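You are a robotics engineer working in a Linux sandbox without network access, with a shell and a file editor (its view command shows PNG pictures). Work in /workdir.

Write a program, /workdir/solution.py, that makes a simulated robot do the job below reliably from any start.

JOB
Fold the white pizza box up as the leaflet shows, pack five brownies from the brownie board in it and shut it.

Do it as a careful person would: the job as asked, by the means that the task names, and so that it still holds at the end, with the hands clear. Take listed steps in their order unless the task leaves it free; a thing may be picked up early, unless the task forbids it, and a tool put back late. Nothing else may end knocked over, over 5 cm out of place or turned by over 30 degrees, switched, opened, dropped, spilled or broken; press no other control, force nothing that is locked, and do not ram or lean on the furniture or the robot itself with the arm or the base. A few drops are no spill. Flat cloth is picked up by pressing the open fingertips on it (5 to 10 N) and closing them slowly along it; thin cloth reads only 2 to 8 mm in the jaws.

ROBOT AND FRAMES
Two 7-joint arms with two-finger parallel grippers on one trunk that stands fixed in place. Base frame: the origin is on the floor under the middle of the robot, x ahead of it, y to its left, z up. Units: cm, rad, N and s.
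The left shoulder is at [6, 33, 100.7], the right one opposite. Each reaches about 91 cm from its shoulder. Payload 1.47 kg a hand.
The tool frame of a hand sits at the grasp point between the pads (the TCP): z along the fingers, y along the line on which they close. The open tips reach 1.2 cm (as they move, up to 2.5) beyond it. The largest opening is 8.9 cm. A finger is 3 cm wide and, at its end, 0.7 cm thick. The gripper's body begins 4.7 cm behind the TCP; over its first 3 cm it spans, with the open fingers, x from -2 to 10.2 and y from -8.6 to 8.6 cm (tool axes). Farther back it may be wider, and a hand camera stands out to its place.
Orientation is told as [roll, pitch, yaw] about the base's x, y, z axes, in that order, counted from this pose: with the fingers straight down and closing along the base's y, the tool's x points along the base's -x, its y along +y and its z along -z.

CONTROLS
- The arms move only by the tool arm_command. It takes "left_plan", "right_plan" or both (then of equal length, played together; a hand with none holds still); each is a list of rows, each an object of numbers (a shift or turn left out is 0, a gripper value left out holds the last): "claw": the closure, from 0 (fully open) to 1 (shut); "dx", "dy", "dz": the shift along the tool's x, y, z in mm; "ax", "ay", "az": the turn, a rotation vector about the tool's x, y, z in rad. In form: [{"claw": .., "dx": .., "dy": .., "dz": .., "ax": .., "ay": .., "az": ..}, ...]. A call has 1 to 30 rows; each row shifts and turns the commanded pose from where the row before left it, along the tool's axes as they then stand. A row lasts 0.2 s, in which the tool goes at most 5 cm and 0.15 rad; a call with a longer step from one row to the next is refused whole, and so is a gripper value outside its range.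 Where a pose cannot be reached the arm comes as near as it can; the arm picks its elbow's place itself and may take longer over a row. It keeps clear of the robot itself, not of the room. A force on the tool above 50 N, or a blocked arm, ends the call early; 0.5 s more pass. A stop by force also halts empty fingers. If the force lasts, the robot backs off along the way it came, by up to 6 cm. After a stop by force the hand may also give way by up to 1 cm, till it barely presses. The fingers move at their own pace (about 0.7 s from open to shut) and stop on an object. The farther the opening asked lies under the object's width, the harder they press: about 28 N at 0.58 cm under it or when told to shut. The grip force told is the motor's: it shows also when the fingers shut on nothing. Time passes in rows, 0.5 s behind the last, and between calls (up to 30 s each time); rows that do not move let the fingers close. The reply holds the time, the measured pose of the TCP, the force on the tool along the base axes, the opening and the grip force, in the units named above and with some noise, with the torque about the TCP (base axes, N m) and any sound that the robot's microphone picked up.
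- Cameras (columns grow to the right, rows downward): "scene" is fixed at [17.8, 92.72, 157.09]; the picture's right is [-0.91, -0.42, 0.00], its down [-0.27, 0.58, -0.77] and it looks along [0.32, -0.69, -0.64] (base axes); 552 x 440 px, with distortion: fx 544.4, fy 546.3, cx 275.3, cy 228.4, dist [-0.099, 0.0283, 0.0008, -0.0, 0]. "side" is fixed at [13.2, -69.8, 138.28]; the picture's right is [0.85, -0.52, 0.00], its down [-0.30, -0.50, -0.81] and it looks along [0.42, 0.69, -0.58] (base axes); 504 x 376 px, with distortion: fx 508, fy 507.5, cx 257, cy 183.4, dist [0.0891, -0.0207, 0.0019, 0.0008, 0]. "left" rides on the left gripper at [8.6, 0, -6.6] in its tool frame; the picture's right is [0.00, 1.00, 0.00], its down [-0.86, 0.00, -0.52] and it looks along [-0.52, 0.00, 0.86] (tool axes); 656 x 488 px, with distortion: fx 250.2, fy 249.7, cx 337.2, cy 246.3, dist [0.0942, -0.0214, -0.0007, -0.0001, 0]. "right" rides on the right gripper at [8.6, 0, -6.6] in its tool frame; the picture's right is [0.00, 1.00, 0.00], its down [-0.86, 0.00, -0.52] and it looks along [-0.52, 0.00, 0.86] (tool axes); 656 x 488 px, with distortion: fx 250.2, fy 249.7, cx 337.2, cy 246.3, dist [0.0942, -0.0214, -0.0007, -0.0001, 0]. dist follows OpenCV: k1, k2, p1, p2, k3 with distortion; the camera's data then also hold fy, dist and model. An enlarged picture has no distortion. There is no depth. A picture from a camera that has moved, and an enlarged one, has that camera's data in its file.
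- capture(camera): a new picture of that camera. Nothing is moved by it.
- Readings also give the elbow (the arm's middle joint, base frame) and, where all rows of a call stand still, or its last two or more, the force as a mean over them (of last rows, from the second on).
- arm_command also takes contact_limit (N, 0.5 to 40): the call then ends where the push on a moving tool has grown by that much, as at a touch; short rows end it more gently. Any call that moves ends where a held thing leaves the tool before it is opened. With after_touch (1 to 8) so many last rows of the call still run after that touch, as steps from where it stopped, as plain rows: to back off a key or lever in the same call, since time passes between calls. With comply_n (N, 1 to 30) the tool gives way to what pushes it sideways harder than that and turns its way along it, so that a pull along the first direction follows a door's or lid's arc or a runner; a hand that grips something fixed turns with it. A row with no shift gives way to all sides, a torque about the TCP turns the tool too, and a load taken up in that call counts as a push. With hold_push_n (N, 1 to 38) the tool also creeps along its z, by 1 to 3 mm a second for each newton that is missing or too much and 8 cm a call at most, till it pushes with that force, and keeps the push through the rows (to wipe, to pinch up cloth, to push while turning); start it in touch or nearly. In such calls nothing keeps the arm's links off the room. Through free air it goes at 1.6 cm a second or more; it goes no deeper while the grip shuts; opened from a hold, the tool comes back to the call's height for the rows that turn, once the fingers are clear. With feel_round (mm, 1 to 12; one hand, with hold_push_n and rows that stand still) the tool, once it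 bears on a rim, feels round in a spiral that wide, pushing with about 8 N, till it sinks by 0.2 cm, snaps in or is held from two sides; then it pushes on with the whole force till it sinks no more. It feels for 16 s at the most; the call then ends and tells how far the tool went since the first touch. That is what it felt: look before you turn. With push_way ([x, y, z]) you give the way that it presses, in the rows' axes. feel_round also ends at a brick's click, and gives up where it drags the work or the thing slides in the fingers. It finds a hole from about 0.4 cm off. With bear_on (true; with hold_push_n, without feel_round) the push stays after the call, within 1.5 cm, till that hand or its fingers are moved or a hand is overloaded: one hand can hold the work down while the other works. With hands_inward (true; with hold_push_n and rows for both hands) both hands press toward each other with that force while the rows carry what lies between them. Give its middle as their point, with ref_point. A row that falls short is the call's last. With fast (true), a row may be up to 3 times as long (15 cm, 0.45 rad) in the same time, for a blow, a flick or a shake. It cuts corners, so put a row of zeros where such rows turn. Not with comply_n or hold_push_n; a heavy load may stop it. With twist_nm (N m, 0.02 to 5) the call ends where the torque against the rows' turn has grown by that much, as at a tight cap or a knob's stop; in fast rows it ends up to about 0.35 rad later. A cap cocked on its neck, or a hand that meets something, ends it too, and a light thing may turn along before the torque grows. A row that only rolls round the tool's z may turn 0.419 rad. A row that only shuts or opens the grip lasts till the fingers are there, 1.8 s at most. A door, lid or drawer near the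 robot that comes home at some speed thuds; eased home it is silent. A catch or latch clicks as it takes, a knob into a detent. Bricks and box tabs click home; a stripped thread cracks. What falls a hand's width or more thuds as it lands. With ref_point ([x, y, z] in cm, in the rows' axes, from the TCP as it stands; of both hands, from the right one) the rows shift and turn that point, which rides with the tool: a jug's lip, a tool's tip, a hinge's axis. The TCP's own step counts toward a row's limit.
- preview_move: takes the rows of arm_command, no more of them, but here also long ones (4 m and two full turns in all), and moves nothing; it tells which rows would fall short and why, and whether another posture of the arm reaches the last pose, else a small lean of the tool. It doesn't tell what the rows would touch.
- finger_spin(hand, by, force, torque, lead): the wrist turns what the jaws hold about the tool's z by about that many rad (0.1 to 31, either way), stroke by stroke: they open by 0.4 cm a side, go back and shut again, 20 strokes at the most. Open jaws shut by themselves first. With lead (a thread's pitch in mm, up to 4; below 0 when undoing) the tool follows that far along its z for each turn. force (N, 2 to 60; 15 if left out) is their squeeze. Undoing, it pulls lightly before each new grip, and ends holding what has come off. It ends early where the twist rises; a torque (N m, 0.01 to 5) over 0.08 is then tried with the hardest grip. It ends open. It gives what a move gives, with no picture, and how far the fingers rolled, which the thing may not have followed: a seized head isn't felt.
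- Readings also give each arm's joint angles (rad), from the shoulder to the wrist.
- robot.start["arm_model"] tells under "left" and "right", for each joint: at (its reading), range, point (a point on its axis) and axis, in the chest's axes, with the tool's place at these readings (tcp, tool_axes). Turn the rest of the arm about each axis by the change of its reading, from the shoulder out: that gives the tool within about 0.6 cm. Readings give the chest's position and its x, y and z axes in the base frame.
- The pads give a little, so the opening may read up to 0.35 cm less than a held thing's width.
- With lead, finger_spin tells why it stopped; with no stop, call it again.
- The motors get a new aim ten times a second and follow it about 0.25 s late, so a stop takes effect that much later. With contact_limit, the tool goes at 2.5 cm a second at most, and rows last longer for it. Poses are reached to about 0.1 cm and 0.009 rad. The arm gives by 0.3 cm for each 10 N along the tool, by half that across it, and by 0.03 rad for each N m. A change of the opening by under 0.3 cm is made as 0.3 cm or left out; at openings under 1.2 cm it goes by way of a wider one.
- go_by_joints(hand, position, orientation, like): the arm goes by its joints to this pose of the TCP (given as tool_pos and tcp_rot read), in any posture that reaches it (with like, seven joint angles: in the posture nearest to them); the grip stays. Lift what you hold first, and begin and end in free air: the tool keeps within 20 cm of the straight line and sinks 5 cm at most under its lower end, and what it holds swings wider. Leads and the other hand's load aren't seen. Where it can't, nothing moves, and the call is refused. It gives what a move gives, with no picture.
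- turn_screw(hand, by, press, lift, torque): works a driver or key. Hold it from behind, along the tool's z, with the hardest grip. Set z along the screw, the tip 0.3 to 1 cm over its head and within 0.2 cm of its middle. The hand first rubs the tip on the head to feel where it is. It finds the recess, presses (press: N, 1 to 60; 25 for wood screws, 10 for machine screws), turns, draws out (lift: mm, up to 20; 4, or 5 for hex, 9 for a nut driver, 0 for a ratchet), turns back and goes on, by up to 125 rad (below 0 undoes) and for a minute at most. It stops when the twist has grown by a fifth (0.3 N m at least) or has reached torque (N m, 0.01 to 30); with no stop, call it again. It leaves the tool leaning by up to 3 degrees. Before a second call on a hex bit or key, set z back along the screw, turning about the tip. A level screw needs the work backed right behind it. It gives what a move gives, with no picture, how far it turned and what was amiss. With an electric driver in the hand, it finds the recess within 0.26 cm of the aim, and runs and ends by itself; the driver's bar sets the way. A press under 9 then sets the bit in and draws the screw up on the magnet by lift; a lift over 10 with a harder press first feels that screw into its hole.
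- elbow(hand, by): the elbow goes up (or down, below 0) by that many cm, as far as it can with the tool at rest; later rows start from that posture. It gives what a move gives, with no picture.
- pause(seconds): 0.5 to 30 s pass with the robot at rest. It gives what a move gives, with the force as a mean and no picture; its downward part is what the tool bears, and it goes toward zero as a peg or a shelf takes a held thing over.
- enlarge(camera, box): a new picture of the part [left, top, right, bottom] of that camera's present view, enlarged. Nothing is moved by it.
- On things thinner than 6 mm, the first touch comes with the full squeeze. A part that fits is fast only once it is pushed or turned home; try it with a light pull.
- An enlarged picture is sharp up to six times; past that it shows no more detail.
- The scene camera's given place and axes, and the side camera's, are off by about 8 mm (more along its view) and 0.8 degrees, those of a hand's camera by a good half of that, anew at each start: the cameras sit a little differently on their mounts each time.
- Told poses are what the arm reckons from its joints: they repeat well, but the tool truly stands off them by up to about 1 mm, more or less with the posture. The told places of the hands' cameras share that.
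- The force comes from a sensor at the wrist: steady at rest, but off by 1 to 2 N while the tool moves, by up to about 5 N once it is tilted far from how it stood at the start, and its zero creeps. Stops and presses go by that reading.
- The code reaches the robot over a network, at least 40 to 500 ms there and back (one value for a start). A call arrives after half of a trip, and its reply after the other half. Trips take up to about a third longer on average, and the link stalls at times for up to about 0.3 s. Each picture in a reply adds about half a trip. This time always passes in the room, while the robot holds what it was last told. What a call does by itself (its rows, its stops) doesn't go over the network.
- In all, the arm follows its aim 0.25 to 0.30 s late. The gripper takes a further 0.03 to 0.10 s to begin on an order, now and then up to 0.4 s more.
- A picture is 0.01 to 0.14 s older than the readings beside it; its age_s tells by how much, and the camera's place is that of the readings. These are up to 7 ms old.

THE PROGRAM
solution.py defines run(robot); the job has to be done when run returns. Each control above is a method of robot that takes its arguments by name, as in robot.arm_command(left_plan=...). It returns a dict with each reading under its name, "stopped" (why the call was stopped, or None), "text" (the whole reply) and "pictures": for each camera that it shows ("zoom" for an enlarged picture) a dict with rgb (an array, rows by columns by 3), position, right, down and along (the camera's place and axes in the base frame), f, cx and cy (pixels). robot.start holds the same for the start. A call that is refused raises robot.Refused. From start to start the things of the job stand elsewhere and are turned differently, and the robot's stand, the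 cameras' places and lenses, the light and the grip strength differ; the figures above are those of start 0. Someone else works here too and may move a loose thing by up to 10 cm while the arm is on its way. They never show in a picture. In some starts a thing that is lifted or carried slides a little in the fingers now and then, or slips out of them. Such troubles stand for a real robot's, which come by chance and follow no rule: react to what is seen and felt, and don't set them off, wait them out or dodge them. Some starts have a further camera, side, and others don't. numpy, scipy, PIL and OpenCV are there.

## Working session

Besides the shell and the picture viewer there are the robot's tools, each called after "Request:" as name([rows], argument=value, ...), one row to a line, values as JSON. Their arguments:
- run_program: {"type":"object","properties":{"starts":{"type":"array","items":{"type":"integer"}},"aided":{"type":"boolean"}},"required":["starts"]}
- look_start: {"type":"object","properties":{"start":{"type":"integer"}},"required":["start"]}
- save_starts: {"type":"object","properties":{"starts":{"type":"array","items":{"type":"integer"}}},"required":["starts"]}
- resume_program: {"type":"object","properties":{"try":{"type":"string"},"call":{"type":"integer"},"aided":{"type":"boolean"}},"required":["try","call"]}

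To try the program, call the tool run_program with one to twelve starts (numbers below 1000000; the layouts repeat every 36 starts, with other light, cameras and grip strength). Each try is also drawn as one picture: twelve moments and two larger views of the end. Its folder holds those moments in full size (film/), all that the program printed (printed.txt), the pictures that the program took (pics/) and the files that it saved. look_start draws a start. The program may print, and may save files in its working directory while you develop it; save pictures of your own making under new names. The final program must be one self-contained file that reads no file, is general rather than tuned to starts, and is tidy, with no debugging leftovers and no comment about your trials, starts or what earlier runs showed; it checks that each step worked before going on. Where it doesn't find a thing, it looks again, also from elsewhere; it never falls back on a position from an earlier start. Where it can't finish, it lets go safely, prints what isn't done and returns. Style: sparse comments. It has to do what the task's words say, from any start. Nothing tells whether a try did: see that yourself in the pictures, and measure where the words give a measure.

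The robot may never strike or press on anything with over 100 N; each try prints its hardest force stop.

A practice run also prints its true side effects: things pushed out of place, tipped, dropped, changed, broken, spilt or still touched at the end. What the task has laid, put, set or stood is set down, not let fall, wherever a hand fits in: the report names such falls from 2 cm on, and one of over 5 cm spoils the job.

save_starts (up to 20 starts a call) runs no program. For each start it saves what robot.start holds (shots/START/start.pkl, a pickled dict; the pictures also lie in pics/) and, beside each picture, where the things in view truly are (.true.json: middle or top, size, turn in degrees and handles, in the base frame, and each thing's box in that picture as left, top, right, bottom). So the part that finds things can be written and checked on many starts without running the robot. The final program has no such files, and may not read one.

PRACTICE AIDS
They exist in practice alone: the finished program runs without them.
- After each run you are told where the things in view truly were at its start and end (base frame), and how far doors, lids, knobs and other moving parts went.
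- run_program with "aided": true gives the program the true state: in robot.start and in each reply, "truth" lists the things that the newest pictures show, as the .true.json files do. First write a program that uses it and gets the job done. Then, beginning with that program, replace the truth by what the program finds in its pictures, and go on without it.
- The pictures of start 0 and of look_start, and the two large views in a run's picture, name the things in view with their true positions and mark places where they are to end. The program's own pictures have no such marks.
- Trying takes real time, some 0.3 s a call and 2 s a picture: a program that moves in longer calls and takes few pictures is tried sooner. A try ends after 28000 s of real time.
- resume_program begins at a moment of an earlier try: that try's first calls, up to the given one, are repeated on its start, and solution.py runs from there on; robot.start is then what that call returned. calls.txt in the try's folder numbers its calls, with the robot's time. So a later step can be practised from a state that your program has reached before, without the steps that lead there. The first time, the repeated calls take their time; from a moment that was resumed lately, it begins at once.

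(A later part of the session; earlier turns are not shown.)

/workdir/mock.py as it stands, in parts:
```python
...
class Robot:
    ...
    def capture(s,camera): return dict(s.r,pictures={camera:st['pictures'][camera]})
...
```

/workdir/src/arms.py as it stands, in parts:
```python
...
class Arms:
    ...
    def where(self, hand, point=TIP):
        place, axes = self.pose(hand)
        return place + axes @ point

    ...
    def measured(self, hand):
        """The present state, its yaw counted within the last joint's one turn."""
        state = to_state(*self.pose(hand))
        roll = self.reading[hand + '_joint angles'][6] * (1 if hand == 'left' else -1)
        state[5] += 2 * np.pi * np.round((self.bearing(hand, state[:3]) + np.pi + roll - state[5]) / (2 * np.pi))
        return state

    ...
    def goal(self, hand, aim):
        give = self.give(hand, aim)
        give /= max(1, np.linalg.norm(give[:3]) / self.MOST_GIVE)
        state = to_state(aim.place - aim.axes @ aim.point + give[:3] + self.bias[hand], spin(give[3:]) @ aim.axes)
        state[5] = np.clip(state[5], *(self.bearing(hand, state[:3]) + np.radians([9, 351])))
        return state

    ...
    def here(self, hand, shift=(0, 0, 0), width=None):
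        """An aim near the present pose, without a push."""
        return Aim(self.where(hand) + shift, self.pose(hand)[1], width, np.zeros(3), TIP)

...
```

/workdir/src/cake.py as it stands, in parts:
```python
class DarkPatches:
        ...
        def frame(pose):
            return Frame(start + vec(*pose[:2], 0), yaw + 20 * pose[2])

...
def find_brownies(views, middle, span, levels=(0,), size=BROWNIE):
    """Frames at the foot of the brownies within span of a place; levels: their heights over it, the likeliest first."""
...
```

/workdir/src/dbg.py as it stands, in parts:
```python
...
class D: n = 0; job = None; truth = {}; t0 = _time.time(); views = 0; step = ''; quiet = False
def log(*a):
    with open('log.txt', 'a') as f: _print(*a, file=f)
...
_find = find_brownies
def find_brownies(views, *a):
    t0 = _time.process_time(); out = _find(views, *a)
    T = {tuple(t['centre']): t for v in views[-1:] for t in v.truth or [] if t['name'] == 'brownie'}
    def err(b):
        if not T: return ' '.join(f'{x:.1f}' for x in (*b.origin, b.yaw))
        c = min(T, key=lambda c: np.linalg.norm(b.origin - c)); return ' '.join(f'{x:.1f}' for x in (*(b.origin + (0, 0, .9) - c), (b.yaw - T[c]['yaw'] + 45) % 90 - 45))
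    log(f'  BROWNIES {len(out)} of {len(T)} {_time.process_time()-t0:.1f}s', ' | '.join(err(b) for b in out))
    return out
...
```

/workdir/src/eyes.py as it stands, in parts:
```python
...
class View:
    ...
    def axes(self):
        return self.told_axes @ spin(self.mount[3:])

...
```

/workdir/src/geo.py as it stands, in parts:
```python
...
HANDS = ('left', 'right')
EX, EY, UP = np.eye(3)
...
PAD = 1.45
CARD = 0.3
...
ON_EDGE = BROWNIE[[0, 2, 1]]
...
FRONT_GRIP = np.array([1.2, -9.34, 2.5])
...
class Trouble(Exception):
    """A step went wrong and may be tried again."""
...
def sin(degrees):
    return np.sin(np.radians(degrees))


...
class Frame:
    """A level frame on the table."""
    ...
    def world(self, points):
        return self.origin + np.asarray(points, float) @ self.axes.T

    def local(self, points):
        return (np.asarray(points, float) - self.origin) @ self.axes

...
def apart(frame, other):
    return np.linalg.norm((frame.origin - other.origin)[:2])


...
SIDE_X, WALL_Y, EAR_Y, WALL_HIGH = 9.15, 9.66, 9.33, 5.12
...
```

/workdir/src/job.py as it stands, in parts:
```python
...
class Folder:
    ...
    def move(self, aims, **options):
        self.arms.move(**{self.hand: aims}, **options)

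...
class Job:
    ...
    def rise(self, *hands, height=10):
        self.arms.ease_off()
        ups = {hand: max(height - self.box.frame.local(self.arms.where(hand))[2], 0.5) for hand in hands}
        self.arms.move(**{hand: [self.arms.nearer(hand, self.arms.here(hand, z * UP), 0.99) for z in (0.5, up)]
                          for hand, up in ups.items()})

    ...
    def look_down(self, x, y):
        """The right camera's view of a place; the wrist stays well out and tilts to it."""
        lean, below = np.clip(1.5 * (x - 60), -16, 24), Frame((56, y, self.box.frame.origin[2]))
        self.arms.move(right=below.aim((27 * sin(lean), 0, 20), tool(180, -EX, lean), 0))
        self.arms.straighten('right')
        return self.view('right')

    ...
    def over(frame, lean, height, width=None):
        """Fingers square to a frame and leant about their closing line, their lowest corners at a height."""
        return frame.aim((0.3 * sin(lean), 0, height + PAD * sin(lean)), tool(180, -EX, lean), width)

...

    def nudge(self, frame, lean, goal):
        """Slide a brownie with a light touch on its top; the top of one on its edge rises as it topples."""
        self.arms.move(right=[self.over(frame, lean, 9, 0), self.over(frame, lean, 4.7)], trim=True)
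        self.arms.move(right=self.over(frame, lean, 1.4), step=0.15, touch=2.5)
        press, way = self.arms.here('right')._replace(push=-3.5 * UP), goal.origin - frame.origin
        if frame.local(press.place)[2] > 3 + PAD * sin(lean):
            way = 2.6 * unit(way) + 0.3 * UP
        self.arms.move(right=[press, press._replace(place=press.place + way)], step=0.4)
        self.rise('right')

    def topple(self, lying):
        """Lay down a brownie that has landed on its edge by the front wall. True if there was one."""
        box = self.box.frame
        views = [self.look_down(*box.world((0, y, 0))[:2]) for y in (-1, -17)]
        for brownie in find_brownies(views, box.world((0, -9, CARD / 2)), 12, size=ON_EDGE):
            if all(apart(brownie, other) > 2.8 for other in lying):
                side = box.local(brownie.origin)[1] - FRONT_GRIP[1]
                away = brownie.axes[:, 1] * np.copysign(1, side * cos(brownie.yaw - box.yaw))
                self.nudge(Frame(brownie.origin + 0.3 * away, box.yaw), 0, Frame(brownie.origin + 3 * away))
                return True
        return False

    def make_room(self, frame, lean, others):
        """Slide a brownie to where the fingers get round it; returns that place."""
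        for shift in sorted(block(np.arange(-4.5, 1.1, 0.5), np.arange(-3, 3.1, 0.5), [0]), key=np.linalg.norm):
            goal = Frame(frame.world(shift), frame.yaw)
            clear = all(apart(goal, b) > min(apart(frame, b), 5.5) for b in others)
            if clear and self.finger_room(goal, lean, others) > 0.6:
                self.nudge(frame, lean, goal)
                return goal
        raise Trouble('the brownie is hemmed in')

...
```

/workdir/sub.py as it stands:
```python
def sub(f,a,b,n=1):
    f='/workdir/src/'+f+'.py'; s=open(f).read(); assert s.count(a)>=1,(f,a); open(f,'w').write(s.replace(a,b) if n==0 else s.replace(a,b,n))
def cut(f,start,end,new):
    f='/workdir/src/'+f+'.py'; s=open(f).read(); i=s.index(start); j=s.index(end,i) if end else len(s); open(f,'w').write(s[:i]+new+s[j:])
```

Request:
resume_program(try="091_start117", call=301, aided=true)

```text
start 117: the program ran to its end; ended at 672 s after 86 calls; force stops 0; side effects: brownie was let fall 5 cm into its place; brownie was let fall 4 cm into its place; picture: runs/092_start117/film.png
truly, at the start (base frame, cm): white pizza box middle [55.3, 4.7, 74.1], turned 23.0 degrees; brownie middle [45.3, -33.9, 75.9], turned -174.0 degrees; white pizza box inside top [55.2, 4.9, 74.3], turned 23.0 degrees; brownie middle [49.5, -42.1, 75.9], turned -177.0 degrees; brownie middle [44.8, -25.4, 75.9], turned -171.0 degrees; brownie middle [52.2, -25.0, 75.9], turned -179.0 degrees; brownie middle [52.7, -33.4, 75.9], turned 180.0 degrees; white pizza box left side middle [44.5, 0.1, 74.1], turned to 0.0 degrees (shut 90.0, open 0.0); white pizza box left back ear middle [39.8, 11.3, 74.1], turned to 0.0 degrees (shut 90.0, open 0.0); white pizza box back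 wall middle [50.5, 16.0, 74.1], turned to -0.0 degrees (shut 90.0, open 0.0); white pizza box left front ear middle [49.4, -11.1, 74.1], turned to -0.0 degrees (shut 90.0, open 0.0); white pizza box front wall middle [60.1, -6.5, 74.1], turned to -0.0 degrees (shut 90.0, open 0.0); white pizza box left lid wing middle [35.9, 22.8, 74.1], turned to 0.0 degrees (shut 90.0, open 0.0); white pizza box right side middle [66.1, 9.4, 74.1], turned to 0.0 degrees (shut 90.0, open 0.0); white pizza box wall top middle [61.3, -9.1, 74.1], turned to -0.0 degrees (shut 90.0, open 0.0); white pizza box lid middle [45.9, 26.7, 74.1], turned to -0.0 degrees (shut 90.0, open 0.0)
truly, at the end (base frame, cm): white pizza box middle [48.9, 1.1, 74.1], turned 0.0 degrees; brownie middle [53.1, -5.3, 76.3], turned 180.0 degrees; white pizza box inside top [48.9, 1.2, 74.3], turned 0.0 degrees; brownie middle [53.6, -1.8, 75.2], turned -174.0 degrees; brownie middle [53.8, 4.8, 75.2], turned -180.0 degrees; brownie middle [48.7, 1.4, 75.2], turned -180.0 degrees; brownie middle [44.8, -25.1, 75.9], turned -171.0 degrees; white pizza box right lid wing middle [57.5, 24.2, 80.3], turned to 92.9 degrees (shut 90.0, open 0.0); white pizza box lid middle [48.9, 24.4, 78.3], turned to -1.2 degrees (shut 90.0, open 0.0); white pizza box left lid wing middle [40.4, 24.2, 80.3], turned to 94.9 degrees (shut 90.0, open 0.0); white pizza box right back ear middle [55.2, 10.4, 76.7], turned to 89.5 degrees (shut 90.0, open 0.0); white pizza box wall top middle [48.9, -8.3, 79.3], turned to 81.6 degrees (shut 90.0, open 0.0); white pizza box lid flap middle [48.9, 34.1, 82.7], turned to 48.5 degrees (shut 90.0, open 0.0); white pizza box back wall middle [48.9, 13.2, 74.9], turned to 17.6 degrees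 (shut 90.0, open 0.0); white pizza box left back ear middle [42.6, 10.4, 76.8], turned to 90.5 degrees (shut 90.0, open 0.0); white pizza box front wall middle [48.9, -8.6, 76.7], turned to 89.5 degrees (shut 90.0, open 0.0)
truly, parts that move: white pizza box left side turns from 90 (shut) to 0 (open) degrees: 0 at the start, 0 to 88.9 on the way, 88.9 at the end; white pizza box left back ear turns from 90 (shut) to 0 (open) degrees: 0 at the start, 0 to 90.5 on the way, 90.5 at the end; white pizza box back wall turns from 90 (shut) to 0 (open) degrees: -0 at the start, -0 to 17.6 on the way, 17.6 at the end; white pizza box left front ear turns from 90 (shut) to 0 (open) degrees: -0 at the start, -0 to -0 on the way, -0 at the end; white pizza box front wall turns from 90 (shut) to 0 (open) degrees: -0 at the start, -0 to 89.5 on the way, 89.5 at the end; white pizza box left lid wing turns from 90 (shut) to 0 (open) degrees: 0 at the start, 0 to 94.9 on the way, 94.9 at the end; white pizza box right side turns from 90 (shut) to 0 (open) degrees: 0 at the start, 0 to 89.7 on the way, 89.6 at the end; white pizza box wall top turns from 90 (shut) to 0 (open) degrees: -0 at the start, -0 to 81.6 on the way, 81.6 at the end
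```

```bash
cd /workdir && sed -E 's/ E[lr]\[.*//; /LOOK/d' runs/092*/log.txt | cut -c1-175 | awk '!/^\[/ || /g[0-9]|stopped|F\([^)]*[3-9]\)/' | head -90
```

```text
== 14 pack five brownies call 239 robot 536s real 79s
  BROWNIES 2 of 5 0.4s 0.0 -0.1 -0.0 0.2 | 1.1 -0.9 -1.1 5.2
[305] 546 r(5.57 -0.62 2.03) F(0 -0 1) w0.00  stopped in row 22 (right hand): the force on the tool changed by as much as was asked; the
TRUE [([5.4, -7.1, 2.3], -179.0), ([4.9, -2.9, 1.2], -174.0), ([-4.1, -26.2, 1.9], -171.0), ([-3.6, -34.7, 1.9], -174.0), ([0.5, -43.0, 1.9], -177.0)]
  BROWNIES 2 of 5 0.3s 0.1 -0.1 -0.0 1.3 | -0.7 -0.4 -1.1 -8.6
  BROWNIES 2 of 5 0.4s 0.0 -0.0 -0.0 1.8 | 0.5 -0.8 0.7 -1.7
  BROWNIES 4 of 5 1.2s 0.1 -0.0 -0.0 1.7 | 0.1 -0.2 -0.0 -0.7 | 0.0 -0.0 -0.0 1.8 | 0.5 -0.8 0.7 -1.7
  BROWNIES 1 of 5 0.4s 0.1 -0.0 -0.0 0.0
  BROWNIES 1 of 5 0.2s 0.1 -0.0 -0.0 0.5
[321] 568 r(0.67 -43.02 1.36) F(0 0 1) w3.60 g2.1  
[322] 569 r(0.70 -43.02 2.54) F(-0 0 -0) w3.60 g1.8  
[323] 570 r(0.66 -42.97 6.84) F(0 0 -1) w3.60 g2.0  
[324] 573 r(5.07 -12.46 6.69) F(-0 -0 -0) w3.60 g2.2  
[325] 575 r(4.95 -4.01 6.65) F(-0 0 -1) w3.60 g1.3  
[326] 577 r(5.08 3.69 3.05) F(-0 0 -1) w3.60 g2.2  
[327] 579 r(5.04 3.72 0.64) F(-1 -1 2) w3.65 g1.9  
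  BROWNIES 3 of 5 0.3s 0.1 -0.0 -0.0 -0.5 | 0.1 -0.1 -0.0 1.2 | -0.8 -0.4 -1.1 -9.2
[333] 588 r(4.68 -7.48 4.24) F(-1 -0 2) w0.00  stopped in row 7 (right hand): the force on the tool changed by as much as was asked; the 
TRUE [([5.1, -6.8, 2.3], -180.0), ([4.8, -2.9, 1.2], -174.0), ([5.0, 3.7, 1.2], -180.0), ([-4.0, -26.2, 1.9], -171.0), ([-3.5, -34.7, 1.9], -174.0)]
  BROWNIES 3 of 5 0.3s 0.1 -0.0 -0.0 1.1 | 0.1 -0.1 -0.0 0.8 | -0.6 -0.7 -1.1 -8.0
  BROWNIES 2 of 5 0.3s 0.7 -1.0 0.7 1.0 | 0.6 -0.9 0.7 -0.6
  BROWNIES 4 of 5 1.1s 0.0 -0.0 -0.0 2.3 | 0.0 -0.2 -0.0 -2.5 | 0.7 -1.0 0.7 1.0 | 0.6 -0.9 0.7 -0.6
  BROWNIES 2 of 5 0.9s 0.1 -0.0 -0.0 -0.5 | 0.2 -0.2 -0.0 0.2
  BROWNIES 2 of 5 0.7s 0.1 -0.1 -0.0 -0.4 | 0.2 -0.2 -0.0 0.4
[349] 609 r(-3.55 -34.75 1.35) F(0 -0 0) w3.60 g1.5  
[350] 610 r(-3.62 -34.71 2.49) F(0 -0 -0) w3.60 g1.7  
[355] 616 r(-0.08 -12.52 6.77) F(0 -1 -0) w3.60 g2.5  
[356] 618 r(-0.01 -4.03 6.74) F(0 -0 -0) w3.60 g1.7  
[357] 620 r(-0.04 0.32 2.95) F(-0 -0 -1) w3.60 g1.8  
[358] 621 r(-0.04 0.37 0.99) F(0 -0 -0) w3.60 g2.0  stopped in row 5 (right hand): the force on the tool changed by as much as was asked; the 
  BROWNIES 4 of 5 0.4s 0.2 -0.1 -0.0 -1.4 | 0.1 -0.0 -0.0 0.7 | 0.1 -0.1 -0.0 1.6 | -0.7 -0.7 -1.1 -7.9
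[364] 631 r(4.36 -7.53 4.26) F(-0 -0 -0) w0.00  stopped in row 7 (right hand): the force on the tool changed by as much as was asked; the 
TRUE [([4.2, -6.4, 2.3], 180.0), ([4.7, -2.9, 1.2], -174.0), ([5.0, 3.7, 1.2], -180.0), ([-0.1, 0.3, 1.2], -180.0), ([-4.1, -26.2, 1.9], -171.0)]
  BROWNIES 3 of 5 0.3s 0.1 -0.1 -0.0 1.9 | 0.2 -0.1 -0.0 -2.9 | 0.1 -0.0 -0.0 -0.4
  BROWNIES 3 of 5 0.4s 0.5 -1.1 0.7 1.3 | 0.8 -1.0 0.7 0.9 | 0.6 -0.8 0.7 -5.2
  BROWNIES 4 of 5 1.2s 0.0 -0.2 -0.0 -1.5 | 0.5 -1.1 0.7 1.3 | 0.8 -1.0 0.7 0.9 | 0.6 -0.8 0.7 -5.2
  BROWNIES 4 of 5 2.1s 0.0 -0.2 -0.0 -1.5 | 0.5 -0.4 0.7 0.5 | 0.6 -0.3 0.7 -1.4 | 0.3 -0.4 0.7 5.0
  BROWNIES 4 of 5 2.5s 0.0 -0.2 -0.0 -1.5 | 0.5 -0.4 0.7 0.5 | 0.6 -0.3 0.7 -1.4 | 0.3 -0.4 0.7 5.0
  BROWNIES 4 of 5 3.0s 0.0 -0.2 -0.0 -1.5 | 0.5 -0.4 0.7 0.5 | 0.6 -0.3 0.7 -1.4 | 0.3 -0.4 0.7 5.0
  BROWNIES 4 of 5 4.1s 0.0 -0.2 -0.0 -1.5 | 0.5 -0.4 0.7 0.5 | 0.6 -0.3 0.7 -1.4 | 0.3 -0.4 0.7 5.0
  BROWNIES 5 of 5 4.0s 0.0 -0.2 -0.0 -1.5 | 0.5 -0.0 0.7 -1.4 | 0.6 0.2 0.7 -1.3 | 0.4 0.2 0.7 0.4 | 0.4 -0.8 -0.4 2.8
PRINT CRASH Traceback (most recent call last):
  File "solution.py", line 1757, in run
    try: _run(robot)
         ~~~~^^^^^^^
  File "solution.py", line 1632, in run
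    step()
    ~~~~^^
  File "solution.py", line 1751, in go
    D.step = name; save_state(s, i); log(f'== {i} {name} call {D.n} robot {s.arms.reading["time"]:.0f}s real {_time.time()-D.t0:.0f}s'); step()
                                                                                                                                         ~~~~^^
  File "solution.py", line 1765, in pack
    _pack(s)
    ~~~~~^^^
  File "solution.py", line 1508, in pack
    if max(len(packed), carried) + len(loose) < len(SLOTS) and self.topple(packed + loose):
                                                               ~~~~~~~~~~~^^^^^^^^^^^^^^^^
  File "solution.py", line 1410, in topple
    for brownie in find_brownies(views, box.world((0, -9, CARD / 2)), 12, size=ON_EDGE):
                   ~~~~~~~~~~~~~^^^^^^^^^^^^^^^^^^^^^^^^^^^^^^^^^^^^^^^^^^^^^^^^^^^^^^^
TypeError: find_brownies() got an unexpected keyword argument 'size'

== end call 387 robot 672s real 279s
```

```bash
cd /workdir && cat > /tmp/e.py <<'EOF'
import sys; sys.path.insert(0,'/workdir')
from sub import *
sub('dbg',"def find_brownies(views, *a):","def find_brownies(views, *a, **k):")
sub('dbg',"_find(views, *a)","_find(views, *a, **k)")
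cut('job',"    def nudge(self","    def make_room(",'''    def nudge(self, frame, lean, goal):
        """Slide a brownie with a light touch on its top. One on its edge is toppled away from the front wall."""
        self.arms.move(right=[self.over(frame, lean, 9, 0), self.over(frame, lean, 4.7)], trim=True)
        self.arms.move(right=self.over(frame, lean, 1.4), step=0.15, touch=2.5)
        press, way, box = self.arms.here('right')._replace(push=-3.5 * UP), goal.origin - frame.origin, self.box.frame
        if box.local(press.place)[2] > 3.5 + PAD * sin(lean):
            way = box.axes @ (0, np.copysign(2.8, box.local(frame.origin)[1] - FRONT_GRIP[1]), 0.15)
        self.arms.move(right=[press, press._replace(place=press.place + way)], step=0.4)
        self.rise('right')

    def topple(self, lying):
        """Look for a brownie that has landed on its edge by the front wall and lay it down. True if there was one."""
        box = self.box.frame
        views = [self.look_down(*box.world((0, y, 0))[:2]) for y in (-1, -17)]
        for brownie in find_brownies(views, box.world((0, -9, CARD / 2)), 12, size=ON_EDGE):
            if all(apart(brownie, other) > 2.8 for other in lying):
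                self.nudge(Frame(brownie.origin, box.yaw), 0, brownie)
                return True
        return False

''')
EOF
python3 /tmp/e.py; cat > src/patch.py <<'EOF'

DROPS = {0: (5, -7.6), 3: (-5, -7.3)}
_carry = Job.carry
def truth(s): log('TRUE', [(s.box.frame.local(np.array(t['centre'])).round(1).tolist(), t['yaw']) for t in s.robot.capture(camera='right')['truth'] if t['name'] == 'brownie'])
def carry(s, source, lean, target):
    D.c = getattr(D, 'c', -1) + 1
    if D.c not in DROPS: return _carry(s, source, lean, target)
    clear = WALL_HIGH + 1.4; x, y = DROPS[D.c]
    f = Frame(s.box.frame.world((x, y, CARD)), target.yaw); g = Frame(s.box.frame.world((x, -13, CARD)), target.yaw)
    s.arms.move(right=[s.over(source, lean, 1.5), s.over(source, lean, clear), s.over(g, lean, clear), s.over(f, lean, clear)], step=3)
    s.arms.move(right=s.arms.here('right', width=5.5), rest=5)
    s.arms.move(right=s.over(f, lean, 13)); truth(s)
    raise Trouble('forced')
Job.carry = carry
_nudge = Job.nudge
def nudge(s, *a):
    log('NUDGE'); _nudge(s, *a); truth(s)
Job.nudge = nudge
EOF
./M from=090_start117:14
```

```text
resume 090_start117 call 239
Tue Dec 29 13:32:41 2026
```

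Request:
resume_program(try="090_start117", call=239, aided=true)

```text
start 117: the program ran to its end; ended at 1033 s after 332 calls; force stops 0; side effects: brownie was dropped, not set down; brownie was let fall 6 cm into its place; brownie was let fall 5 cm into its place; picture: runs/093_start117/film.png
truly, at the start (base frame, cm): white pizza box middle [55.3, 4.7, 74.1], turned 23.0 degrees; brownie middle [45.3, -33.9, 75.9], turned -174.0 degrees; white pizza box inside top [55.2, 4.9, 74.3], turned 23.0 degrees; brownie middle [49.5, -42.1, 75.9], turned -177.0 degrees; brownie middle [44.8, -25.4, 75.9], turned -171.0 degrees; brownie middle [52.2, -25.0, 75.9], turned -179.0 degrees; brownie middle [52.7, -33.4, 75.9], turned 180.0 degrees; white pizza box left side middle [44.5, 0.1, 74.1], turned to 0.0 degrees (shut 90.0, open 0.0); white pizza box left back ear middle [39.8, 11.3, 74.1], turned to 0.0 degrees (shut 90.0, open 0.0); white pizza box back wall middle [50.5, 16.0, 74.1], turned to -0.0 degrees (shut 90.0, open 0.0); white pizza box left front ear middle [49.4, -11.1, 74.1], turned to -0.0 degrees (shut 90.0, open 0.0); white pizza box front wall middle [60.1, -6.5, 74.1], turned to -0.0 degrees (shut 90.0, open 0.0); white pizza box left lid wing middle [35.9, 22.8, 74.1], turned to 0.0 degrees (shut 90.0, open 0.0); white pizza box right side middle [66.1, 9.4, 74.1], turned to 0.0 degrees (shut 90.0, open 0.0); white pizza box wall top middle [61.3, -9.1, 74.1], turned to -0.0 degrees (shut 90.0, open 0.0); white pizza box lid middle [45.9, 26.7, 74.1], turned to -0.0 degrees (shut 90.0, open 0.0)
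truly, at the end (base frame, cm): white pizza box middle [48.9, 1.1, 74.1], turned 0.0 degrees; brownie middle [53.7, -2.5, 75.2], turned -180.0 degrees; white pizza box inside top [48.9, 1.2, 74.3], turned 0.0 degrees; brownie middle [53.7, 4.9, 75.2], turned -180.0 degrees; brownie middle [48.9, 1.4, 75.2], turned -180.0 degrees; brownie middle [43.9, -5.1, 76.3], turned -176.0 degrees; brownie middle [44.8, -25.4, 75.9], turned -171.0 degrees; white pizza box wall top middle [48.9, -8.3, 79.3], turned to 81.6 degrees (shut 90.0, open 0.0); white pizza box left side middle [39.7, 1.1, 76.7], turned to 88.9 degrees (shut 90.0, open 0.0); white pizza box inner wall middle [48.9, -7.9, 76.8], turned to 97.5 degrees (shut 90.0, open 0.0); white pizza box front wall middle [48.9, -8.6, 76.7], turned to 89.5 degrees (shut 90.0, open 0.0); white pizza box right lid wing middle [57.5, 24.2, 80.3], turned to 92.8 degrees (shut 90.0, open 0.0); white pizza box lid middle [48.9, 24.4, 78.3], turned to -1.2 degrees (shut 90.0, open 0.0); white pizza box left back ear middle [42.6, 10.4, 76.8], turned to 90.5 degrees (shut 90.0, open 0.0); white pizza box left lid wing middle [40.4, 24.2, 80.3], turned to 94.9 degrees (shut 90.0, open 0.0); white pizza box lid flap middle [48.9, 34.1, 82.7], turned to 48.5 degrees (shut 90.0, open 0.0)
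truly, parts that move: white pizza box left side turns from 90 (shut) to 0 (open) degrees: 0 at the start, 0 to 88.9 on the way, 88.9 at the end; white pizza box left back ear turns from 90 (shut) to 0 (open) degrees: 0 at the start, 0 to 90.5 on the way, 90.5 at the end; white pizza box back wall turns from 90 (shut) to 0 (open) degrees: -0 at the start, -0 to 17.6 on the way, 17.6 at the end; white pizza box left front ear turns from 90 (shut) to 0 (open) degrees: -0 at the start, -0 to -0 on the way, -0 at the end; white pizza box front wall turns from 90 (shut) to 0 (open) degrees: -0 at the start, -0 to 89.5 on the way, 89.5 at the end; white pizza box left lid wing turns from 90 (shut) to 0 (open) degrees: 0 at the start, 0 to 94.9 on the way, 94.9 at the end; white pizza box right side turns from 90 (shut) to 0 (open) degrees: 0 at the start, 0 to 89.7 on the way, 89.6 at the end; white pizza box wall top turns from 90 (shut) to 0 (open) degrees: -0 at the start, -0 to 81.6 on the way, 81.6 at the end
pack a brownie: forced
pack a brownie: forced
Stopped: could not pack five brownies. Not done: pack five brownies, shut the lid
```

```bash
cd /workdir && sed -E 's/ E[lr]\[.*//; /LOOK/d' runs/093*/log.txt | cut -c1-150 | awk '/NUDGE/{p=1} /TRUE/{print; p=0} p||/PRINT/' | head -70
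```

```text
TRUE [([4.9, -3.6, 1.2], -180.0), ([0.6, -43.2, 1.9], -177.0), ([-4.1, -26.5, 1.9], -171.0), ([3.3, -26.1, 1.9], -179.0), ([-3.6, -35.0, 1.9], -174.0)
PRINT pack a brownie: forced
TRUE [([4.8, -3.5, 1.2], -180.0), ([4.8, 3.9, 1.2], -180.0), ([0.0, 0.4, 1.2], -180.0), ([-5.2, -6.2, 2.3], -175.0), ([-4.1, -26.4, 1.9], -171.0)]
PRINT pack a brownie: forced
NUDGE
[340] 601 r(-5.39 -6.40 4.78) F(0 0 -0) w0.00  
[341] 603 r(-5.37 -6.39 4.24) F(-0 0 0) w0.00  stopped in row 6 (right hand): the force on the tool changed by as much as was asked; the 
[342] 605 r(-5.46 -3.60 4.15) F(0 -0 0) w0.00  
[343] 607 r(-5.48 -3.67 10.01) F(-0 -0 -0) w0.00  
TRUE [([4.8, -3.6, 1.2], -180.0), ([4.9, 3.8, 1.2], -180.0), ([0.1, 0.3, 1.2], -180.0), ([-5.2, -6.3, 2.3], -175.0), ([-4.1, -26.5, 1.9], -171.0)]
NUDGE
[365] 646 r(-5.36 -6.36 4.87) F(-0 0 -0) w0.00  
[366] 648 r(-5.35 -6.31 4.24) F(-0 -0 0) w0.00  stopped in row 7 (right hand): the force on the tool changed by as much as was asked; the 
[367] 651 r(-5.44 -3.58 4.18) F(0 -0 -0) w0.00  
[368] 652 r(-5.45 -3.53 10.02) F(0 -0 -0) w0.00  
TRUE [([4.8, -3.6, 1.2], -180.0), ([4.8, 3.8, 1.2], -180.0), ([0.0, 0.3, 1.2], -180.0), ([-5.1, -6.3, 2.3], -175.0), ([-4.1, -26.5, 1.9], -171.0)]
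NUDGE
[390] 695 r(-5.36 -6.43 4.81) F(0 -0 0) w0.00  
[391] 697 r(-5.29 -6.38 4.11) F(-1 -1 0) w0.00  stopped in row 8 (right hand): the force on the tool changed by as much as was asked; the 
[392] 700 r(-5.39 -3.55 4.08) F(-0 -0 -0) w0.00  
[393] 701 r(-5.41 -3.51 10.00) F(-0 -0 -0) w0.00  
TRUE [([4.8, -3.7, 1.2], -180.0), ([4.8, 3.7, 1.2], -180.0), ([0.0, 0.3, 1.2], -180.0), ([-5.1, -6.2, 2.3], -175.0), ([-4.1, -26.5, 1.9], -171.0)]
NUDGE
[415] 742 r(-5.29 -6.15 4.93) F(-0 1 -0) w0.00  
[416] 745 r(-5.23 -6.18 4.09) F(0 0 1) w0.00  stopped in row 9 (right hand): the force on the tool changed by as much as was asked; the 
[417] 748 r(-5.30 -3.59 4.03) F(-0 -0 0) w0.00  
[418] 750 r(-5.31 -3.69 10.00) F(0 -1 0) w0.00  
TRUE [([4.8, -3.6, 1.2], -180.0), ([4.8, 3.8, 1.2], -180.0), ([0.0, 0.3, 1.2], -180.0), ([-5.1, -6.2, 2.3], -175.0), ([-4.1, -26.5, 1.9], -171.0)]
NUDGE
[440] 792 r(-5.22 -6.34 4.95) F(-0 -0 0) w0.00  
[441] 794 r(-5.18 -6.31 4.22) F(0 0 0) w0.00  stopped in row 7 (right hand): the force on the tool changed by as much as was asked; the 
[442] 796 r(-5.24 -3.59 4.21) F(0 -0 0) w0.00  
[443] 797 r(-5.26 -3.64 10.03) F(0 -0 0) w0.00  
TRUE [([4.8, -3.6, 1.2], -180.0), ([4.8, 3.8, 1.2], -180.0), ([0.0, 0.3, 1.2], -180.0), ([-5.1, -6.2, 2.3], -175.0), ([-4.1, -26.5, 1.9], -171.0)]
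NUDGE
[465] 838 r(-5.24 -6.25 4.90) F(0 -0 0) w0.00  
[466] 840 r(-5.23 -6.22 4.20) F(-0 0 -0) w0.00  stopped in row 7 (right hand): the force on the tool changed by as much as was asked; the 
[467] 842 r(-5.31 -3.48 4.17) F(0 -0 -0) w0.00  
[468] 844 r(-5.33 -3.54 9.97) F(1 0 -1) w0.00  
TRUE [([4.8, -3.6, 1.2], -180.0), ([4.8, 3.8, 1.2], -180.0), ([0.0, 0.3, 1.2], -180.0), ([-5.0, -6.3, 2.3], -176.0), ([-4.1, -26.5, 1.9], -171.0)]
NUDGE
[490] 884 r(-5.27 -6.31 4.91) F(0 -0 -0) w0.00  
[491] 886 r(-5.27 -6.30 4.23) F(0 0 0) w0.00  stopped in row 7 (right hand): the force on the tool changed by as much as was asked; the 
[492] 889 r(-5.37 -3.59 4.15) F(0 0 0) w0.00  
[493] 890 r(-5.36 -3.61 10.01) F(0 0 -0) w0.00  
TRUE [([4.8, -3.6, 1.2], -180.0), ([4.8, 3.8, 1.2], -180.0), ([0.0, 0.3, 1.2], -180.0), ([-5.0, -6.3, 2.3], -176.0), ([-4.1, -26.5, 1.9], -171.0)]
NUDGE
[515] 931 r(-5.18 -6.27 4.85) F(0 0 -0) w0.00  
[516] 933 r(-5.17 -6.27 4.22) F(-0 -0 0) w0.00  stopped in row 7 (right hand): the force on the tool changed by as much as was asked; the 
[517] 935 r(-5.30 -3.54 4.21) F(-0 -0 0) w0.00  
[518] 937 r(-5.34 -3.63 10.08) F(-0 -0 0) w0.00  
TRUE [([4.9, -3.6, 1.2], -180.0), ([4.9, 3.8, 1.2], -180.0), ([0.1, 0.3, 1.2], -180.0), ([-4.9, -6.2, 2.3], -176.0), ([-4.1, -26.5, 1.9], -171.0)]
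NUDGE
[540] 979 r(-5.23 -6.34 4.97) F(0 0 0) w0.00  
[541] 981 r(-5.19 -6.35 4.15) F(-0 -1 0) w0.00  stopped in row 8 (right hand): the force on the tool changed by as much as was asked; the 
[542] 984 r(-5.31 -3.59 4.16) F(-0 -0 0) w0.00  
[543] 985 r(-5.30 -3.60 10.07) F(0 -1 -0) w0.00  
TRUE [([4.9, -3.5, 1.2], -180.0), ([4.9, 3.9, 1.2], -180.0), ([0.1, 0.4, 1.2], -180.0), ([-4.9, -6.1, 2.3], -176.0), ([-4.0, -26.4, 1.9], -171.0)]
NUDGE
[565] 1025 r(-5.17 -6.23 4.93) F(0 -0 -0) w0.00  
[566] 1027 r(-5.16 -6.26 4.27) F(-0 -0 0) w0.00  stopped in row 7 (right hand): the force on the tool changed by as much as was asked; the 
[567] 1029 r(-5.28 -3.55 4.22) F(-0 -0 -0) w0.00  
[568] 1030 r(-5.21 -3.53 10.09) F(0 0 -0) w0.00  
TRUE [([4.8, -3.6, 1.2], -180.0), ([4.8, 3.8, 1.2], -180.0), ([0.0, 0.3, 1.2], -180.0), ([-5.0, -6.2, 2.3], -176.0), ([-4.1, -26.5, 1.9], -171.0)]
PRINT Stopped: could not pack five brownies. Not done: pack five brownies, shut the lid
```

```bash
cd /workdir && cat > src/patch.py <<'EOF'

def pack(s):
    a = s.arms; a.state = {h: a.measured(h) for h in HANDS}; box = s.box.frame
    def tr():
        T = [box.local(np.array(t['centre'])).round(2) for t in s.robot.capture(camera='right')['truth'] if t['name'] == 'brownie']
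        t = min(T, key=lambda t: np.linalg.norm(t[:2] - (-5, -6))); log('   TRUE', t); return t
    t = tr()
    for push, rise in ((3.5, 0), (5, 0)):
        f = Frame(box.world((t[0], t[1], .3)), box.yaw)
        a.move(right=[s.over(f, 0, 9, 0), s.over(f, 0, 4.7)], trim=True)
        a.move(right=s.over(f, 0, 1.4), step=0.15, touch=2.5)
        press = a.here('right')._replace(push=-push * UP)
        for d in np.arange(0, 4.1, 0.8):
            a.move(right=press._replace(place=press.place + d * EY), step=0.4); tr()
        s.rise('right'); t = tr()
        if t[2] < 2: break
    raise SystemExit
Job.pack = pack
EOF
./M from=090_start117:14
```

```text
resume 090_start117 call 239
Tue Dec 29 13:48:52 2026
```

Request:
resume_program(try="093_start117", call=339, aided=true)

```text
start 117: the program ran to its end; ended at 629 s after 33 calls; force stops 0; side effects: brownie was dropped, not set down; brownie was dropped, not set down; brownie was let fall 6 cm into its place; brownie was let fall 5 cm into its place; picture: runs/094_start117/film.png
truly, at the start (base frame, cm): white pizza box middle [55.3, 4.7, 74.1], turned 23.0 degrees; brownie middle [45.3, -33.9, 75.9], turned -174.0 degrees; white pizza box inside top [55.2, 4.9, 74.3], turned 23.0 degrees; brownie middle [49.5, -42.1, 75.9], turned -177.0 degrees; brownie middle [44.8, -25.4, 75.9], turned -171.0 degrees; brownie middle [52.2, -25.0, 75.9], turned -179.0 degrees; brownie middle [52.7, -33.4, 75.9], turned 180.0 degrees; white pizza box left side middle [44.5, 0.1, 74.1], turned to 0.0 degrees (shut 90.0, open 0.0); white pizza box left back ear middle [39.8, 11.3, 74.1], turned to 0.0 degrees (shut 90.0, open 0.0); white pizza box back wall middle [50.5, 16.0, 74.1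], turned to -0.0 degrees (shut 90.0, open 0.0); white pizza box left front ear middle [49.4, -11.1, 74.1], turned to -0.0 degrees (shut 90.0, open 0.0); white pizza box front wall middle [60.1, -6.5, 74.1], turned to -0.0 degrees (shut 90.0, open 0.0); white pizza box left lid wing middle [35.9, 22.8, 74.1], turned to 0.0 degrees (shut 90.0, open 0.0); white pizza box right side middle [66.1, 9.4, 74.1], turned to 0.0 degrees (shut 90.0, open 0.0); white pizza box wall top middle [61.3, -9.1, 74.1], turned to -0.0 degrees (shut 90.0, open 0.0); white pizza box lid middle [45.9, 26.7, 74.1], turned to -0.0 degrees (shut 90.0, open 0.0)
truly, at the end (base frame, cm): white pizza box middle [48.9, 1.1, 74.1], turned 0.0 degrees; brownie middle [53.7, -2.5, 75.2], turned -180.0 degrees; white pizza box inside top [48.9, 1.2, 74.3], turned 0.0 degrees; brownie middle [53.7, 4.9, 75.2], turned -180.0 degrees; brownie middle [48.8, 1.4, 75.2], turned -180.0 degrees; brownie middle [43.7, -3.4, 75.2], turned 180.0 degrees; brownie middle [44.8, -25.4, 75.9], turned -171.0 degrees; white pizza box left side middle [39.7, 1.1, 76.7], turned to 88.9 degrees (shut 90.0, open 0.0); white pizza box wall top middle [48.9, -8.3, 79.3], turned to 81.6 degrees (shut 90.0, open 0.0); white pizza box inner wall middle [48.9, -7.9, 76.8], turned to 97.5 degrees (shut 90.0, open 0.0); white pizza box front wall middle [48.9, -8.6, 76.7], turned to 89.5 degrees (shut 90.0, open 0.0); white pizza box left back ear middle [42.6, 10.4, 76.8], turned to 90.5 degrees (shut 90.0, open 0.0); white pizza box right lid wing middle [57.5, 24.2, 80.3], turned to 92.9 degrees (shut 90.0, open 0.0); white pizza box right side middle [58.1, 1.1, 76.7], turned to 89.6 degrees (shut 90.0, open 0.0); white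 pizza box lid middle [48.9, 24.4, 78.3], turned to -1.2 degrees (shut 90.0, open 0.0); white pizza box right back ear middle [55.2, 10.4, 76.7], turned to 89.5 degrees (shut 90.0, open 0.0)
truly, parts that move: white pizza box left side turns from 90 (shut) to 0 (open) degrees: 0 at the start, 0 to 88.9 on the way, 88.9 at the end; white pizza box left back ear turns from 90 (shut) to 0 (open) degrees: 0 at the start, 0 to 90.5 on the way, 90.5 at the end; white pizza box back wall turns from 90 (shut) to 0 (open) degrees: -0 at the start, -0 to 17.6 on the way, 17.6 at the end; white pizza box left front ear turns from 90 (shut) to 0 (open) degrees: -0 at the start, -0 to -0 on the way, -0 at the end; white pizza box front wall turns from 90 (shut) to 0 (open) degrees: -0 at the start, -0 to 89.5 on the way, 89.5 at the end; white pizza box left lid wing turns from 90 (shut) to 0 (open) degrees: 0 at the start, 0 to 94.9 on the way, 94.9 at the end; white pizza box right side turns from 90 (shut) to 0 (open) degrees: 0 at the start, 0 to 89.7 on the way, 89.6 at the end; white pizza box wall top turns from 90 (shut) to 0 (open) degrees: -0 at the start, -0 to 81.6 on the way, 81.6 at the end
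```

```bash
cd /workdir && sed -E 's/ E[lr]\[.*//; /LOOK/d' runs/094*/log.txt | cut -c1-100
```

```text
== 14 pack five brownies call 239 robot 601s real 152s
   TRUE [-5.26 -6.64  2.34]
[241] 604 r(-5.42 -6.65 5.17) F(-0 0 0) w0.00 ffe=90 fs=90 fW=93 fw=90 iw=98 nbe=90 ns=89 wt=82 
[242] 606 r(-5.30 -6.64 4.25) F(0 -0 -0) w0.00  stopped in row 9 (right hand): the force on the tool
[243] 607 r(-5.38 -6.71 4.06) F(0 -0 0) w0.00  
   TRUE [-5.26 -6.64  2.24]
[245] 608 r(-5.39 -5.94 3.98) F(-0 -1 1) w0.00 nW=95 
   TRUE [-5.16 -6.64  2.24]
[247] 610 r(-5.31 -5.05 4.05) F(0 -0 2) w0.00 bw=18 
   TRUE [-5.16 -6.44  2.34]
[249] 611 r(-5.34 -4.35 4.08) F(0 -0 -0) w0.00  
   TRUE [-5.16 -6.64  2.34]
[251] 612 r(-5.31 -3.58 4.07) F(0 -0 -0) w0.00  
   TRUE [-5.16 -6.64  2.34]
[253] 613 r(-5.35 -2.70 4.07) F(0 -0 -0) w0.00 fbe=90 
   TRUE [-5.16 -6.64  2.34]
[255] 615 r(-5.27 -2.76 10.03) F(0 -0 -0) w0.00  
   TRUE [-5.16 -6.64  2.34]
[257] 616 r(-5.19 -6.66 4.99) F(0 -0 0) w0.00  
[258] 618 r(-5.17 -6.64 4.25) F(-0 0 0) w0.00  stopped in row 7 (right hand): the force on the tool 
[259] 619 r(-5.23 -6.66 4.04) F(-1 -1 4) w0.00  
   TRUE [-5.16 -6.64  2.24]
[261] 621 r(-5.30 -5.91 3.83) F(-0 0 0) w0.00  
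   TRUE [-5.16 -6.64  2.14]
[263] 622 r(-5.31 -5.07 3.95) F(-0 0 2) w0.00  
   TRUE [-5.16 -6.14  2.24]
[265] 624 r(-5.29 -4.31 3.93) F(0 0 1) w0.00  
   TRUE [-5.16 -5.74  2.34]
[267] 626 r(-5.25 -3.58 3.93) F(-1 0 0) w0.00  
   TRUE [-5.16 -5.24  2.44]
[269] 627 r(-5.27 -2.76 3.97) F(-0 0 -0) w0.00  
   TRUE [-5.16 -4.44  1.24]
[271] 629 r(-5.21 -2.81 10.10) F(-0 0 0) w0.00  
   TRUE [-5.16 -4.44  1.24]
== end call 272 robot 629s real 207s
```

```bash
cd /workdir && cat > /tmp/e.py <<'EOF'
import sys; sys.path.insert(0,'/workdir')
from sub import *
cut('job',"        press, way, box = self.arms.here('right')","        self.arms.move(right=[press, press._replace(place=press.place + way)]","""        box, way, push = self.box.frame, goal.origin - frame.origin, 3.5
        if box.local(self.arms.where('right'))[2] > 3.5 + PAD * sin(lean):
            way, push = np.copysign(4.3, box.local(frame.origin)[1] - FRONT_GRIP[1]) * box.axes[:, 1], 5.3
        press = self.arms.here('right')._replace(push=-push * UP)
""")
EOF
python3 /tmp/e.py; cat > src/patch.py <<'EOF'

_pack = Job.pack
def pack(s):
    s.arms.state = {h: s.arms.measured(h) for h in HANDS}; _pack(s)
Job.pack = pack
def truth(s): log('TRUE', [(s.box.frame.local(np.array(t['centre'])).round(1).tolist(), t['yaw']) for t in s.robot.capture(camera='right')['truth'] if t['name'] == 'brownie'])
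_nudge = Job.nudge
def nudge(s, *a):
    log('NUDGE'); _nudge(s, *a); truth(s)
Job.nudge = nudge
EOF
./M from=090_start117:14
```

```text
resume 090_start117 call 239
Tue Dec 29 13:53:16 2026
```

Request:
resume_program(try="093_start117", call=339, aided=true)

```text
start 117: the program ran to its end; ended at 1291 s after 359 calls; force stops 0; side effects: brownie was dropped, not set down; brownie was dropped, not set down; brownie was let fall 6 cm into its place; brownie was let fall 5 cm into its place; picture: runs/095_start117/film.png
truly, at the start (base frame, cm): white pizza box middle [55.3, 4.7, 74.1], turned 23.0 degrees; brownie middle [45.3, -33.9, 75.9], turned -174.0 degrees; white pizza box inside top [55.2, 4.9, 74.3], turned 23.0 degrees; brownie middle [49.5, -42.1, 75.9], turned -177.0 degrees; brownie middle [44.8, -25.4, 75.9], turned -171.0 degrees; brownie middle [52.2, -25.0, 75.9], turned -179.0 degrees; brownie middle [52.7, -33.4, 75.9], turned 180.0 degrees; white pizza box left side middle [44.5, 0.1, 74.1], turned to 0.0 degrees (shut 90.0, open 0.0); white pizza box left back ear middle [39.8, 11.3, 74.1], turned to 0.0 degrees (shut 90.0, open 0.0); white pizza box back wall middle [50.5, 16.0, 74.1], turned to -0.0 degrees (shut 90.0, open 0.0); white pizza box left front ear middle [49.4, -11.1, 74.1], turned to -0.0 degrees (shut 90.0, open 0.0); white pizza box front wall middle [60.1, -6.5, 74.1], turned to -0.0 degrees (shut 90.0, open 0.0); white pizza box left lid wing middle [35.9, 22.8, 74.1], turned to 0.0 degrees (shut 90.0, open 0.0); white pizza box right side middle [66.1, 9.4, 74.1], turned to 0.0 degrees (shut 90.0, open 0.0); white pizza box wall top middle [61.3, -9.1, 74.1], turned to -0.0 degrees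 (shut 90.0, open 0.0); white pizza box lid middle [45.9, 26.7, 74.1], turned to -0.0 degrees (shut 90.0, open 0.0)
truly, at the end (base frame, cm): white pizza box middle [48.9, 1.1, 74.1], turned 0.0 degrees; brownie middle [53.7, -2.5, 75.2], turned -180.0 degrees; white pizza box inside top [48.9, 1.2, 74.3], turned 0.0 degrees; brownie middle [53.7, 4.9, 75.2], turned -180.0 degrees; brownie middle [48.8, 1.4, 75.2], turned -180.0 degrees; brownie middle [43.7, -3.9, 76.3], turned -174.0 degrees; brownie middle [44.8, -25.4, 75.9], turned -171.0 degrees; white pizza box left side middle [39.7, 1.1, 76.7], turned to 88.9 degrees (shut 90.0, open 0.0); white pizza box wall top middle [48.9, -8.3, 79.3], turned to 81.6 degrees (shut 90.0, open 0.0); white pizza box right lid wing middle [57.5, 24.1, 80.3], turned to 92.8 degrees (shut 90.0, open 0.0); white pizza box inner wall middle [48.9, -7.9, 76.8], turned to 97.5 degrees (shut 90.0, open 0.0); white pizza box left back ear middle [42.6, 10.4, 76.8], turned to 90.5 degrees (shut 90.0, open 0.0); white pizza box front wall middle [48.9, -8.6, 76.7], turned to 89.5 degrees (shut 90.0, open 0.0); white pizza box lid middle [48.9, 24.4, 78.3], turned to -1.3 degrees (shut 90.0, open 0.0); white pizza box left lid wing middle [40.4, 24.2, 80.3], turned to 94.9 degrees (shut 90.0, open 0.0); white pizza box lid flap middle [48.9, 34.1, 82.7], turned to 48.5 degrees (shut 90.0, open 0.0)
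truly, parts that move: white pizza box left side turns from 90 (shut) to 0 (open) degrees: 0 at the start, 0 to 88.9 on the way, 88.9 at the end; white pizza box left back ear turns from 90 (shut) to 0 (open) degrees: 0 at the start, 0 to 90.5 on the way, 90.5 at the end; white pizza box back wall turns from 90 (shut) to 0 (open) degrees: -0 at the start, -0 to 17.6 on the way, 17.5 at the end; white pizza box left front ear turns from 90 (shut) to 0 (open) degrees: -0 at the start, -0 to -0 on the way, -0 at the end; white pizza box front wall turns from 90 (shut) to 0 (open) degrees: -0 at the start, -0 to 89.5 on the way, 89.5 at the end; white pizza box left lid wing turns from 90 (shut) to 0 (open) degrees: 0 at the start, 0 to 94.9 on the way, 94.9 at the end; white pizza box right side turns from 90 (shut) to 0 (open) degrees: 0 at the start, 0 to 89.6 on the way, 89.6 at the end; white pizza box wall top turns from 90 (shut) to 0 (open) degrees: -0 at the start, -0 to 81.6 on the way, 81.6 at the end
Stopped: could not pack five brownies. Not done: pack five brownies, shut the lid
```

```bash
cd /workdir && sed -E 's/ E[lr]\[.*//; /LOOK/d' runs/095*/log.txt | cut -c1-150 | awk '/NUDGE/{p=1} /TRUE/{print; p=0} p||/PRINT/' | head -40
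```

```text
NUDGE
[260] 642 r(-5.58 -6.93 5.00) F(-0 0 -0) w0.00 ns=89 
[261] 644 r(-5.47 -7.01 4.28) F(-1 -0 1) w0.00  stopped in row 7 (right hand): the force on the tool changed by as much as was asked; the 
[262] 647 r(-5.54 -2.79 4.00) F(-0 0 -0) w0.00  
[263] 648 r(-5.44 -2.78 10.06) F(-0 -0 -0) w0.00  
TRUE [([4.9, -3.6, 1.2], -180.0), ([4.9, 3.8, 1.2], -180.0), ([-0.0, 0.3, 1.2], -180.0), ([-5.1, -6.7, 2.3], -176.0), ([-4.1, -26.5, 1.9], -171.0)]
NUDGE
[285] 688 r(-5.30 -6.64 4.96) F(-0 -0 0) w0.00  
[286] 690 r(-5.27 -6.61 4.27) F(0 0 0) w0.00  stopped in row 7 (right hand): the force on the tool changed by as much as was asked; the 
[287] 694 r(-5.39 -2.49 3.94) F(0 0 0) w0.00  
[288] 695 r(-5.35 -2.59 9.99) F(0 0 -0) w0.00  
TRUE [([4.8, -3.5, 1.2], -180.0), ([4.8, 3.9, 1.2], -180.0), ([-0.1, 0.4, 1.2], -180.0), ([-5.2, -6.6, 2.3], -176.0), ([-4.1, -26.4, 1.9], -171.0)]
NUDGE
[310] 738 r(-5.49 -6.80 4.87) F(0 0 0) w0.00  
[311] 740 r(-5.43 -6.79 4.27) F(0 -0 0) w0.00  stopped in row 7 (right hand): the force on the tool changed by as much as was asked; the 
[312] 743 r(-5.57 -2.61 3.97) F(0 -0 0) w0.00  
[313] 744 r(-5.54 -2.62 10.09) F(-0 -0 -0) w0.00  
TRUE [([4.8, -3.7, 1.2], -180.0), ([4.8, 3.7, 1.2], -180.0), ([-0.1, 0.3, 1.2], -180.0), ([-5.2, -6.7, 2.3], -176.0), ([-4.2, -26.5, 1.9], -171.0)]
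NUDGE
[317] 748 r(-5.02 -7.55 4.95) F(0 -0 0) w0.00  
[318] 750 r(-4.94 -7.51 4.24) F(-0 0 -0) w0.00  stopped in row 7 (right hand): the force on the tool changed by as much as was asked; the 
[319] 753 r(-5.04 -3.27 4.01) F(-0 0 -0) w0.00  
[320] 754 r(-5.05 -3.25 10.07) F(-0 0 -0) w0.00  
TRUE [([4.8, -3.6, 1.2], -180.0), ([4.8, 3.8, 1.2], -180.0), ([-0.1, 0.3, 1.2], -180.0), ([-5.2, -5.5, 2.3], -176.0), ([-4.2, -26.5, 1.9], -171.0)]
NUDGE
[342] 799 r(-5.29 -5.54 4.92) F(-0 0 -0) w0.00  
[343] 801 r(-5.35 -5.50 4.27) F(0 0 0) w0.00  stopped in row 8 (right hand): the force on the tool changed by as much as was asked; the 
[344] 804 r(-5.55 -1.30 3.90) F(0 0 -0) w0.00  
[345] 806 r(-5.60 -1.32 9.98) F(-0 -0 0) w0.00  
TRUE [([4.9, -3.6, 1.2], -180.0), ([4.9, 3.8, 1.2], -180.0), ([-0.0, 0.3, 1.2], -180.0), ([-5.1, -5.5, 2.3], -176.0), ([-4.1, -26.5, 1.9], -171.0)]
NUDGE
[367] 845 r(-5.54 -5.44 4.84) F(0 0 0) w0.00  
[368] 847 r(-5.40 -5.43 4.20) F(-0 -0 0) w0.00  stopped in row 7 (right hand): the force on the tool changed by as much as was asked; the 
[369] 850 r(-5.47 -1.23 3.95) F(0 -0 -0) w0.00  
[370] 851 r(-5.37 -1.26 10.14) F(0 -0 -0) w0.00  
TRUE [([4.8, -3.6, 1.2], -180.0), ([4.8, 3.8, 1.2], -180.0), ([-0.1, 0.3, 1.2], -180.0), ([-5.2, -5.5, 2.3], -176.0), ([-4.2, -26.5, 1.9], -171.0)]
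NUDGE
[392] 893 r(-5.28 -5.55 4.86) F(0 -0 -0) w0.00  
[393] 895 r(-5.24 -5.59 4.24) F(-0 -0 0) w0.00  stopped in row 7 (right hand): the force on the tool changed by as much as was asked; the 
[394] 898 r(-5.33 -1.38 3.98) F(-0 -0 -0) w0.00  
```

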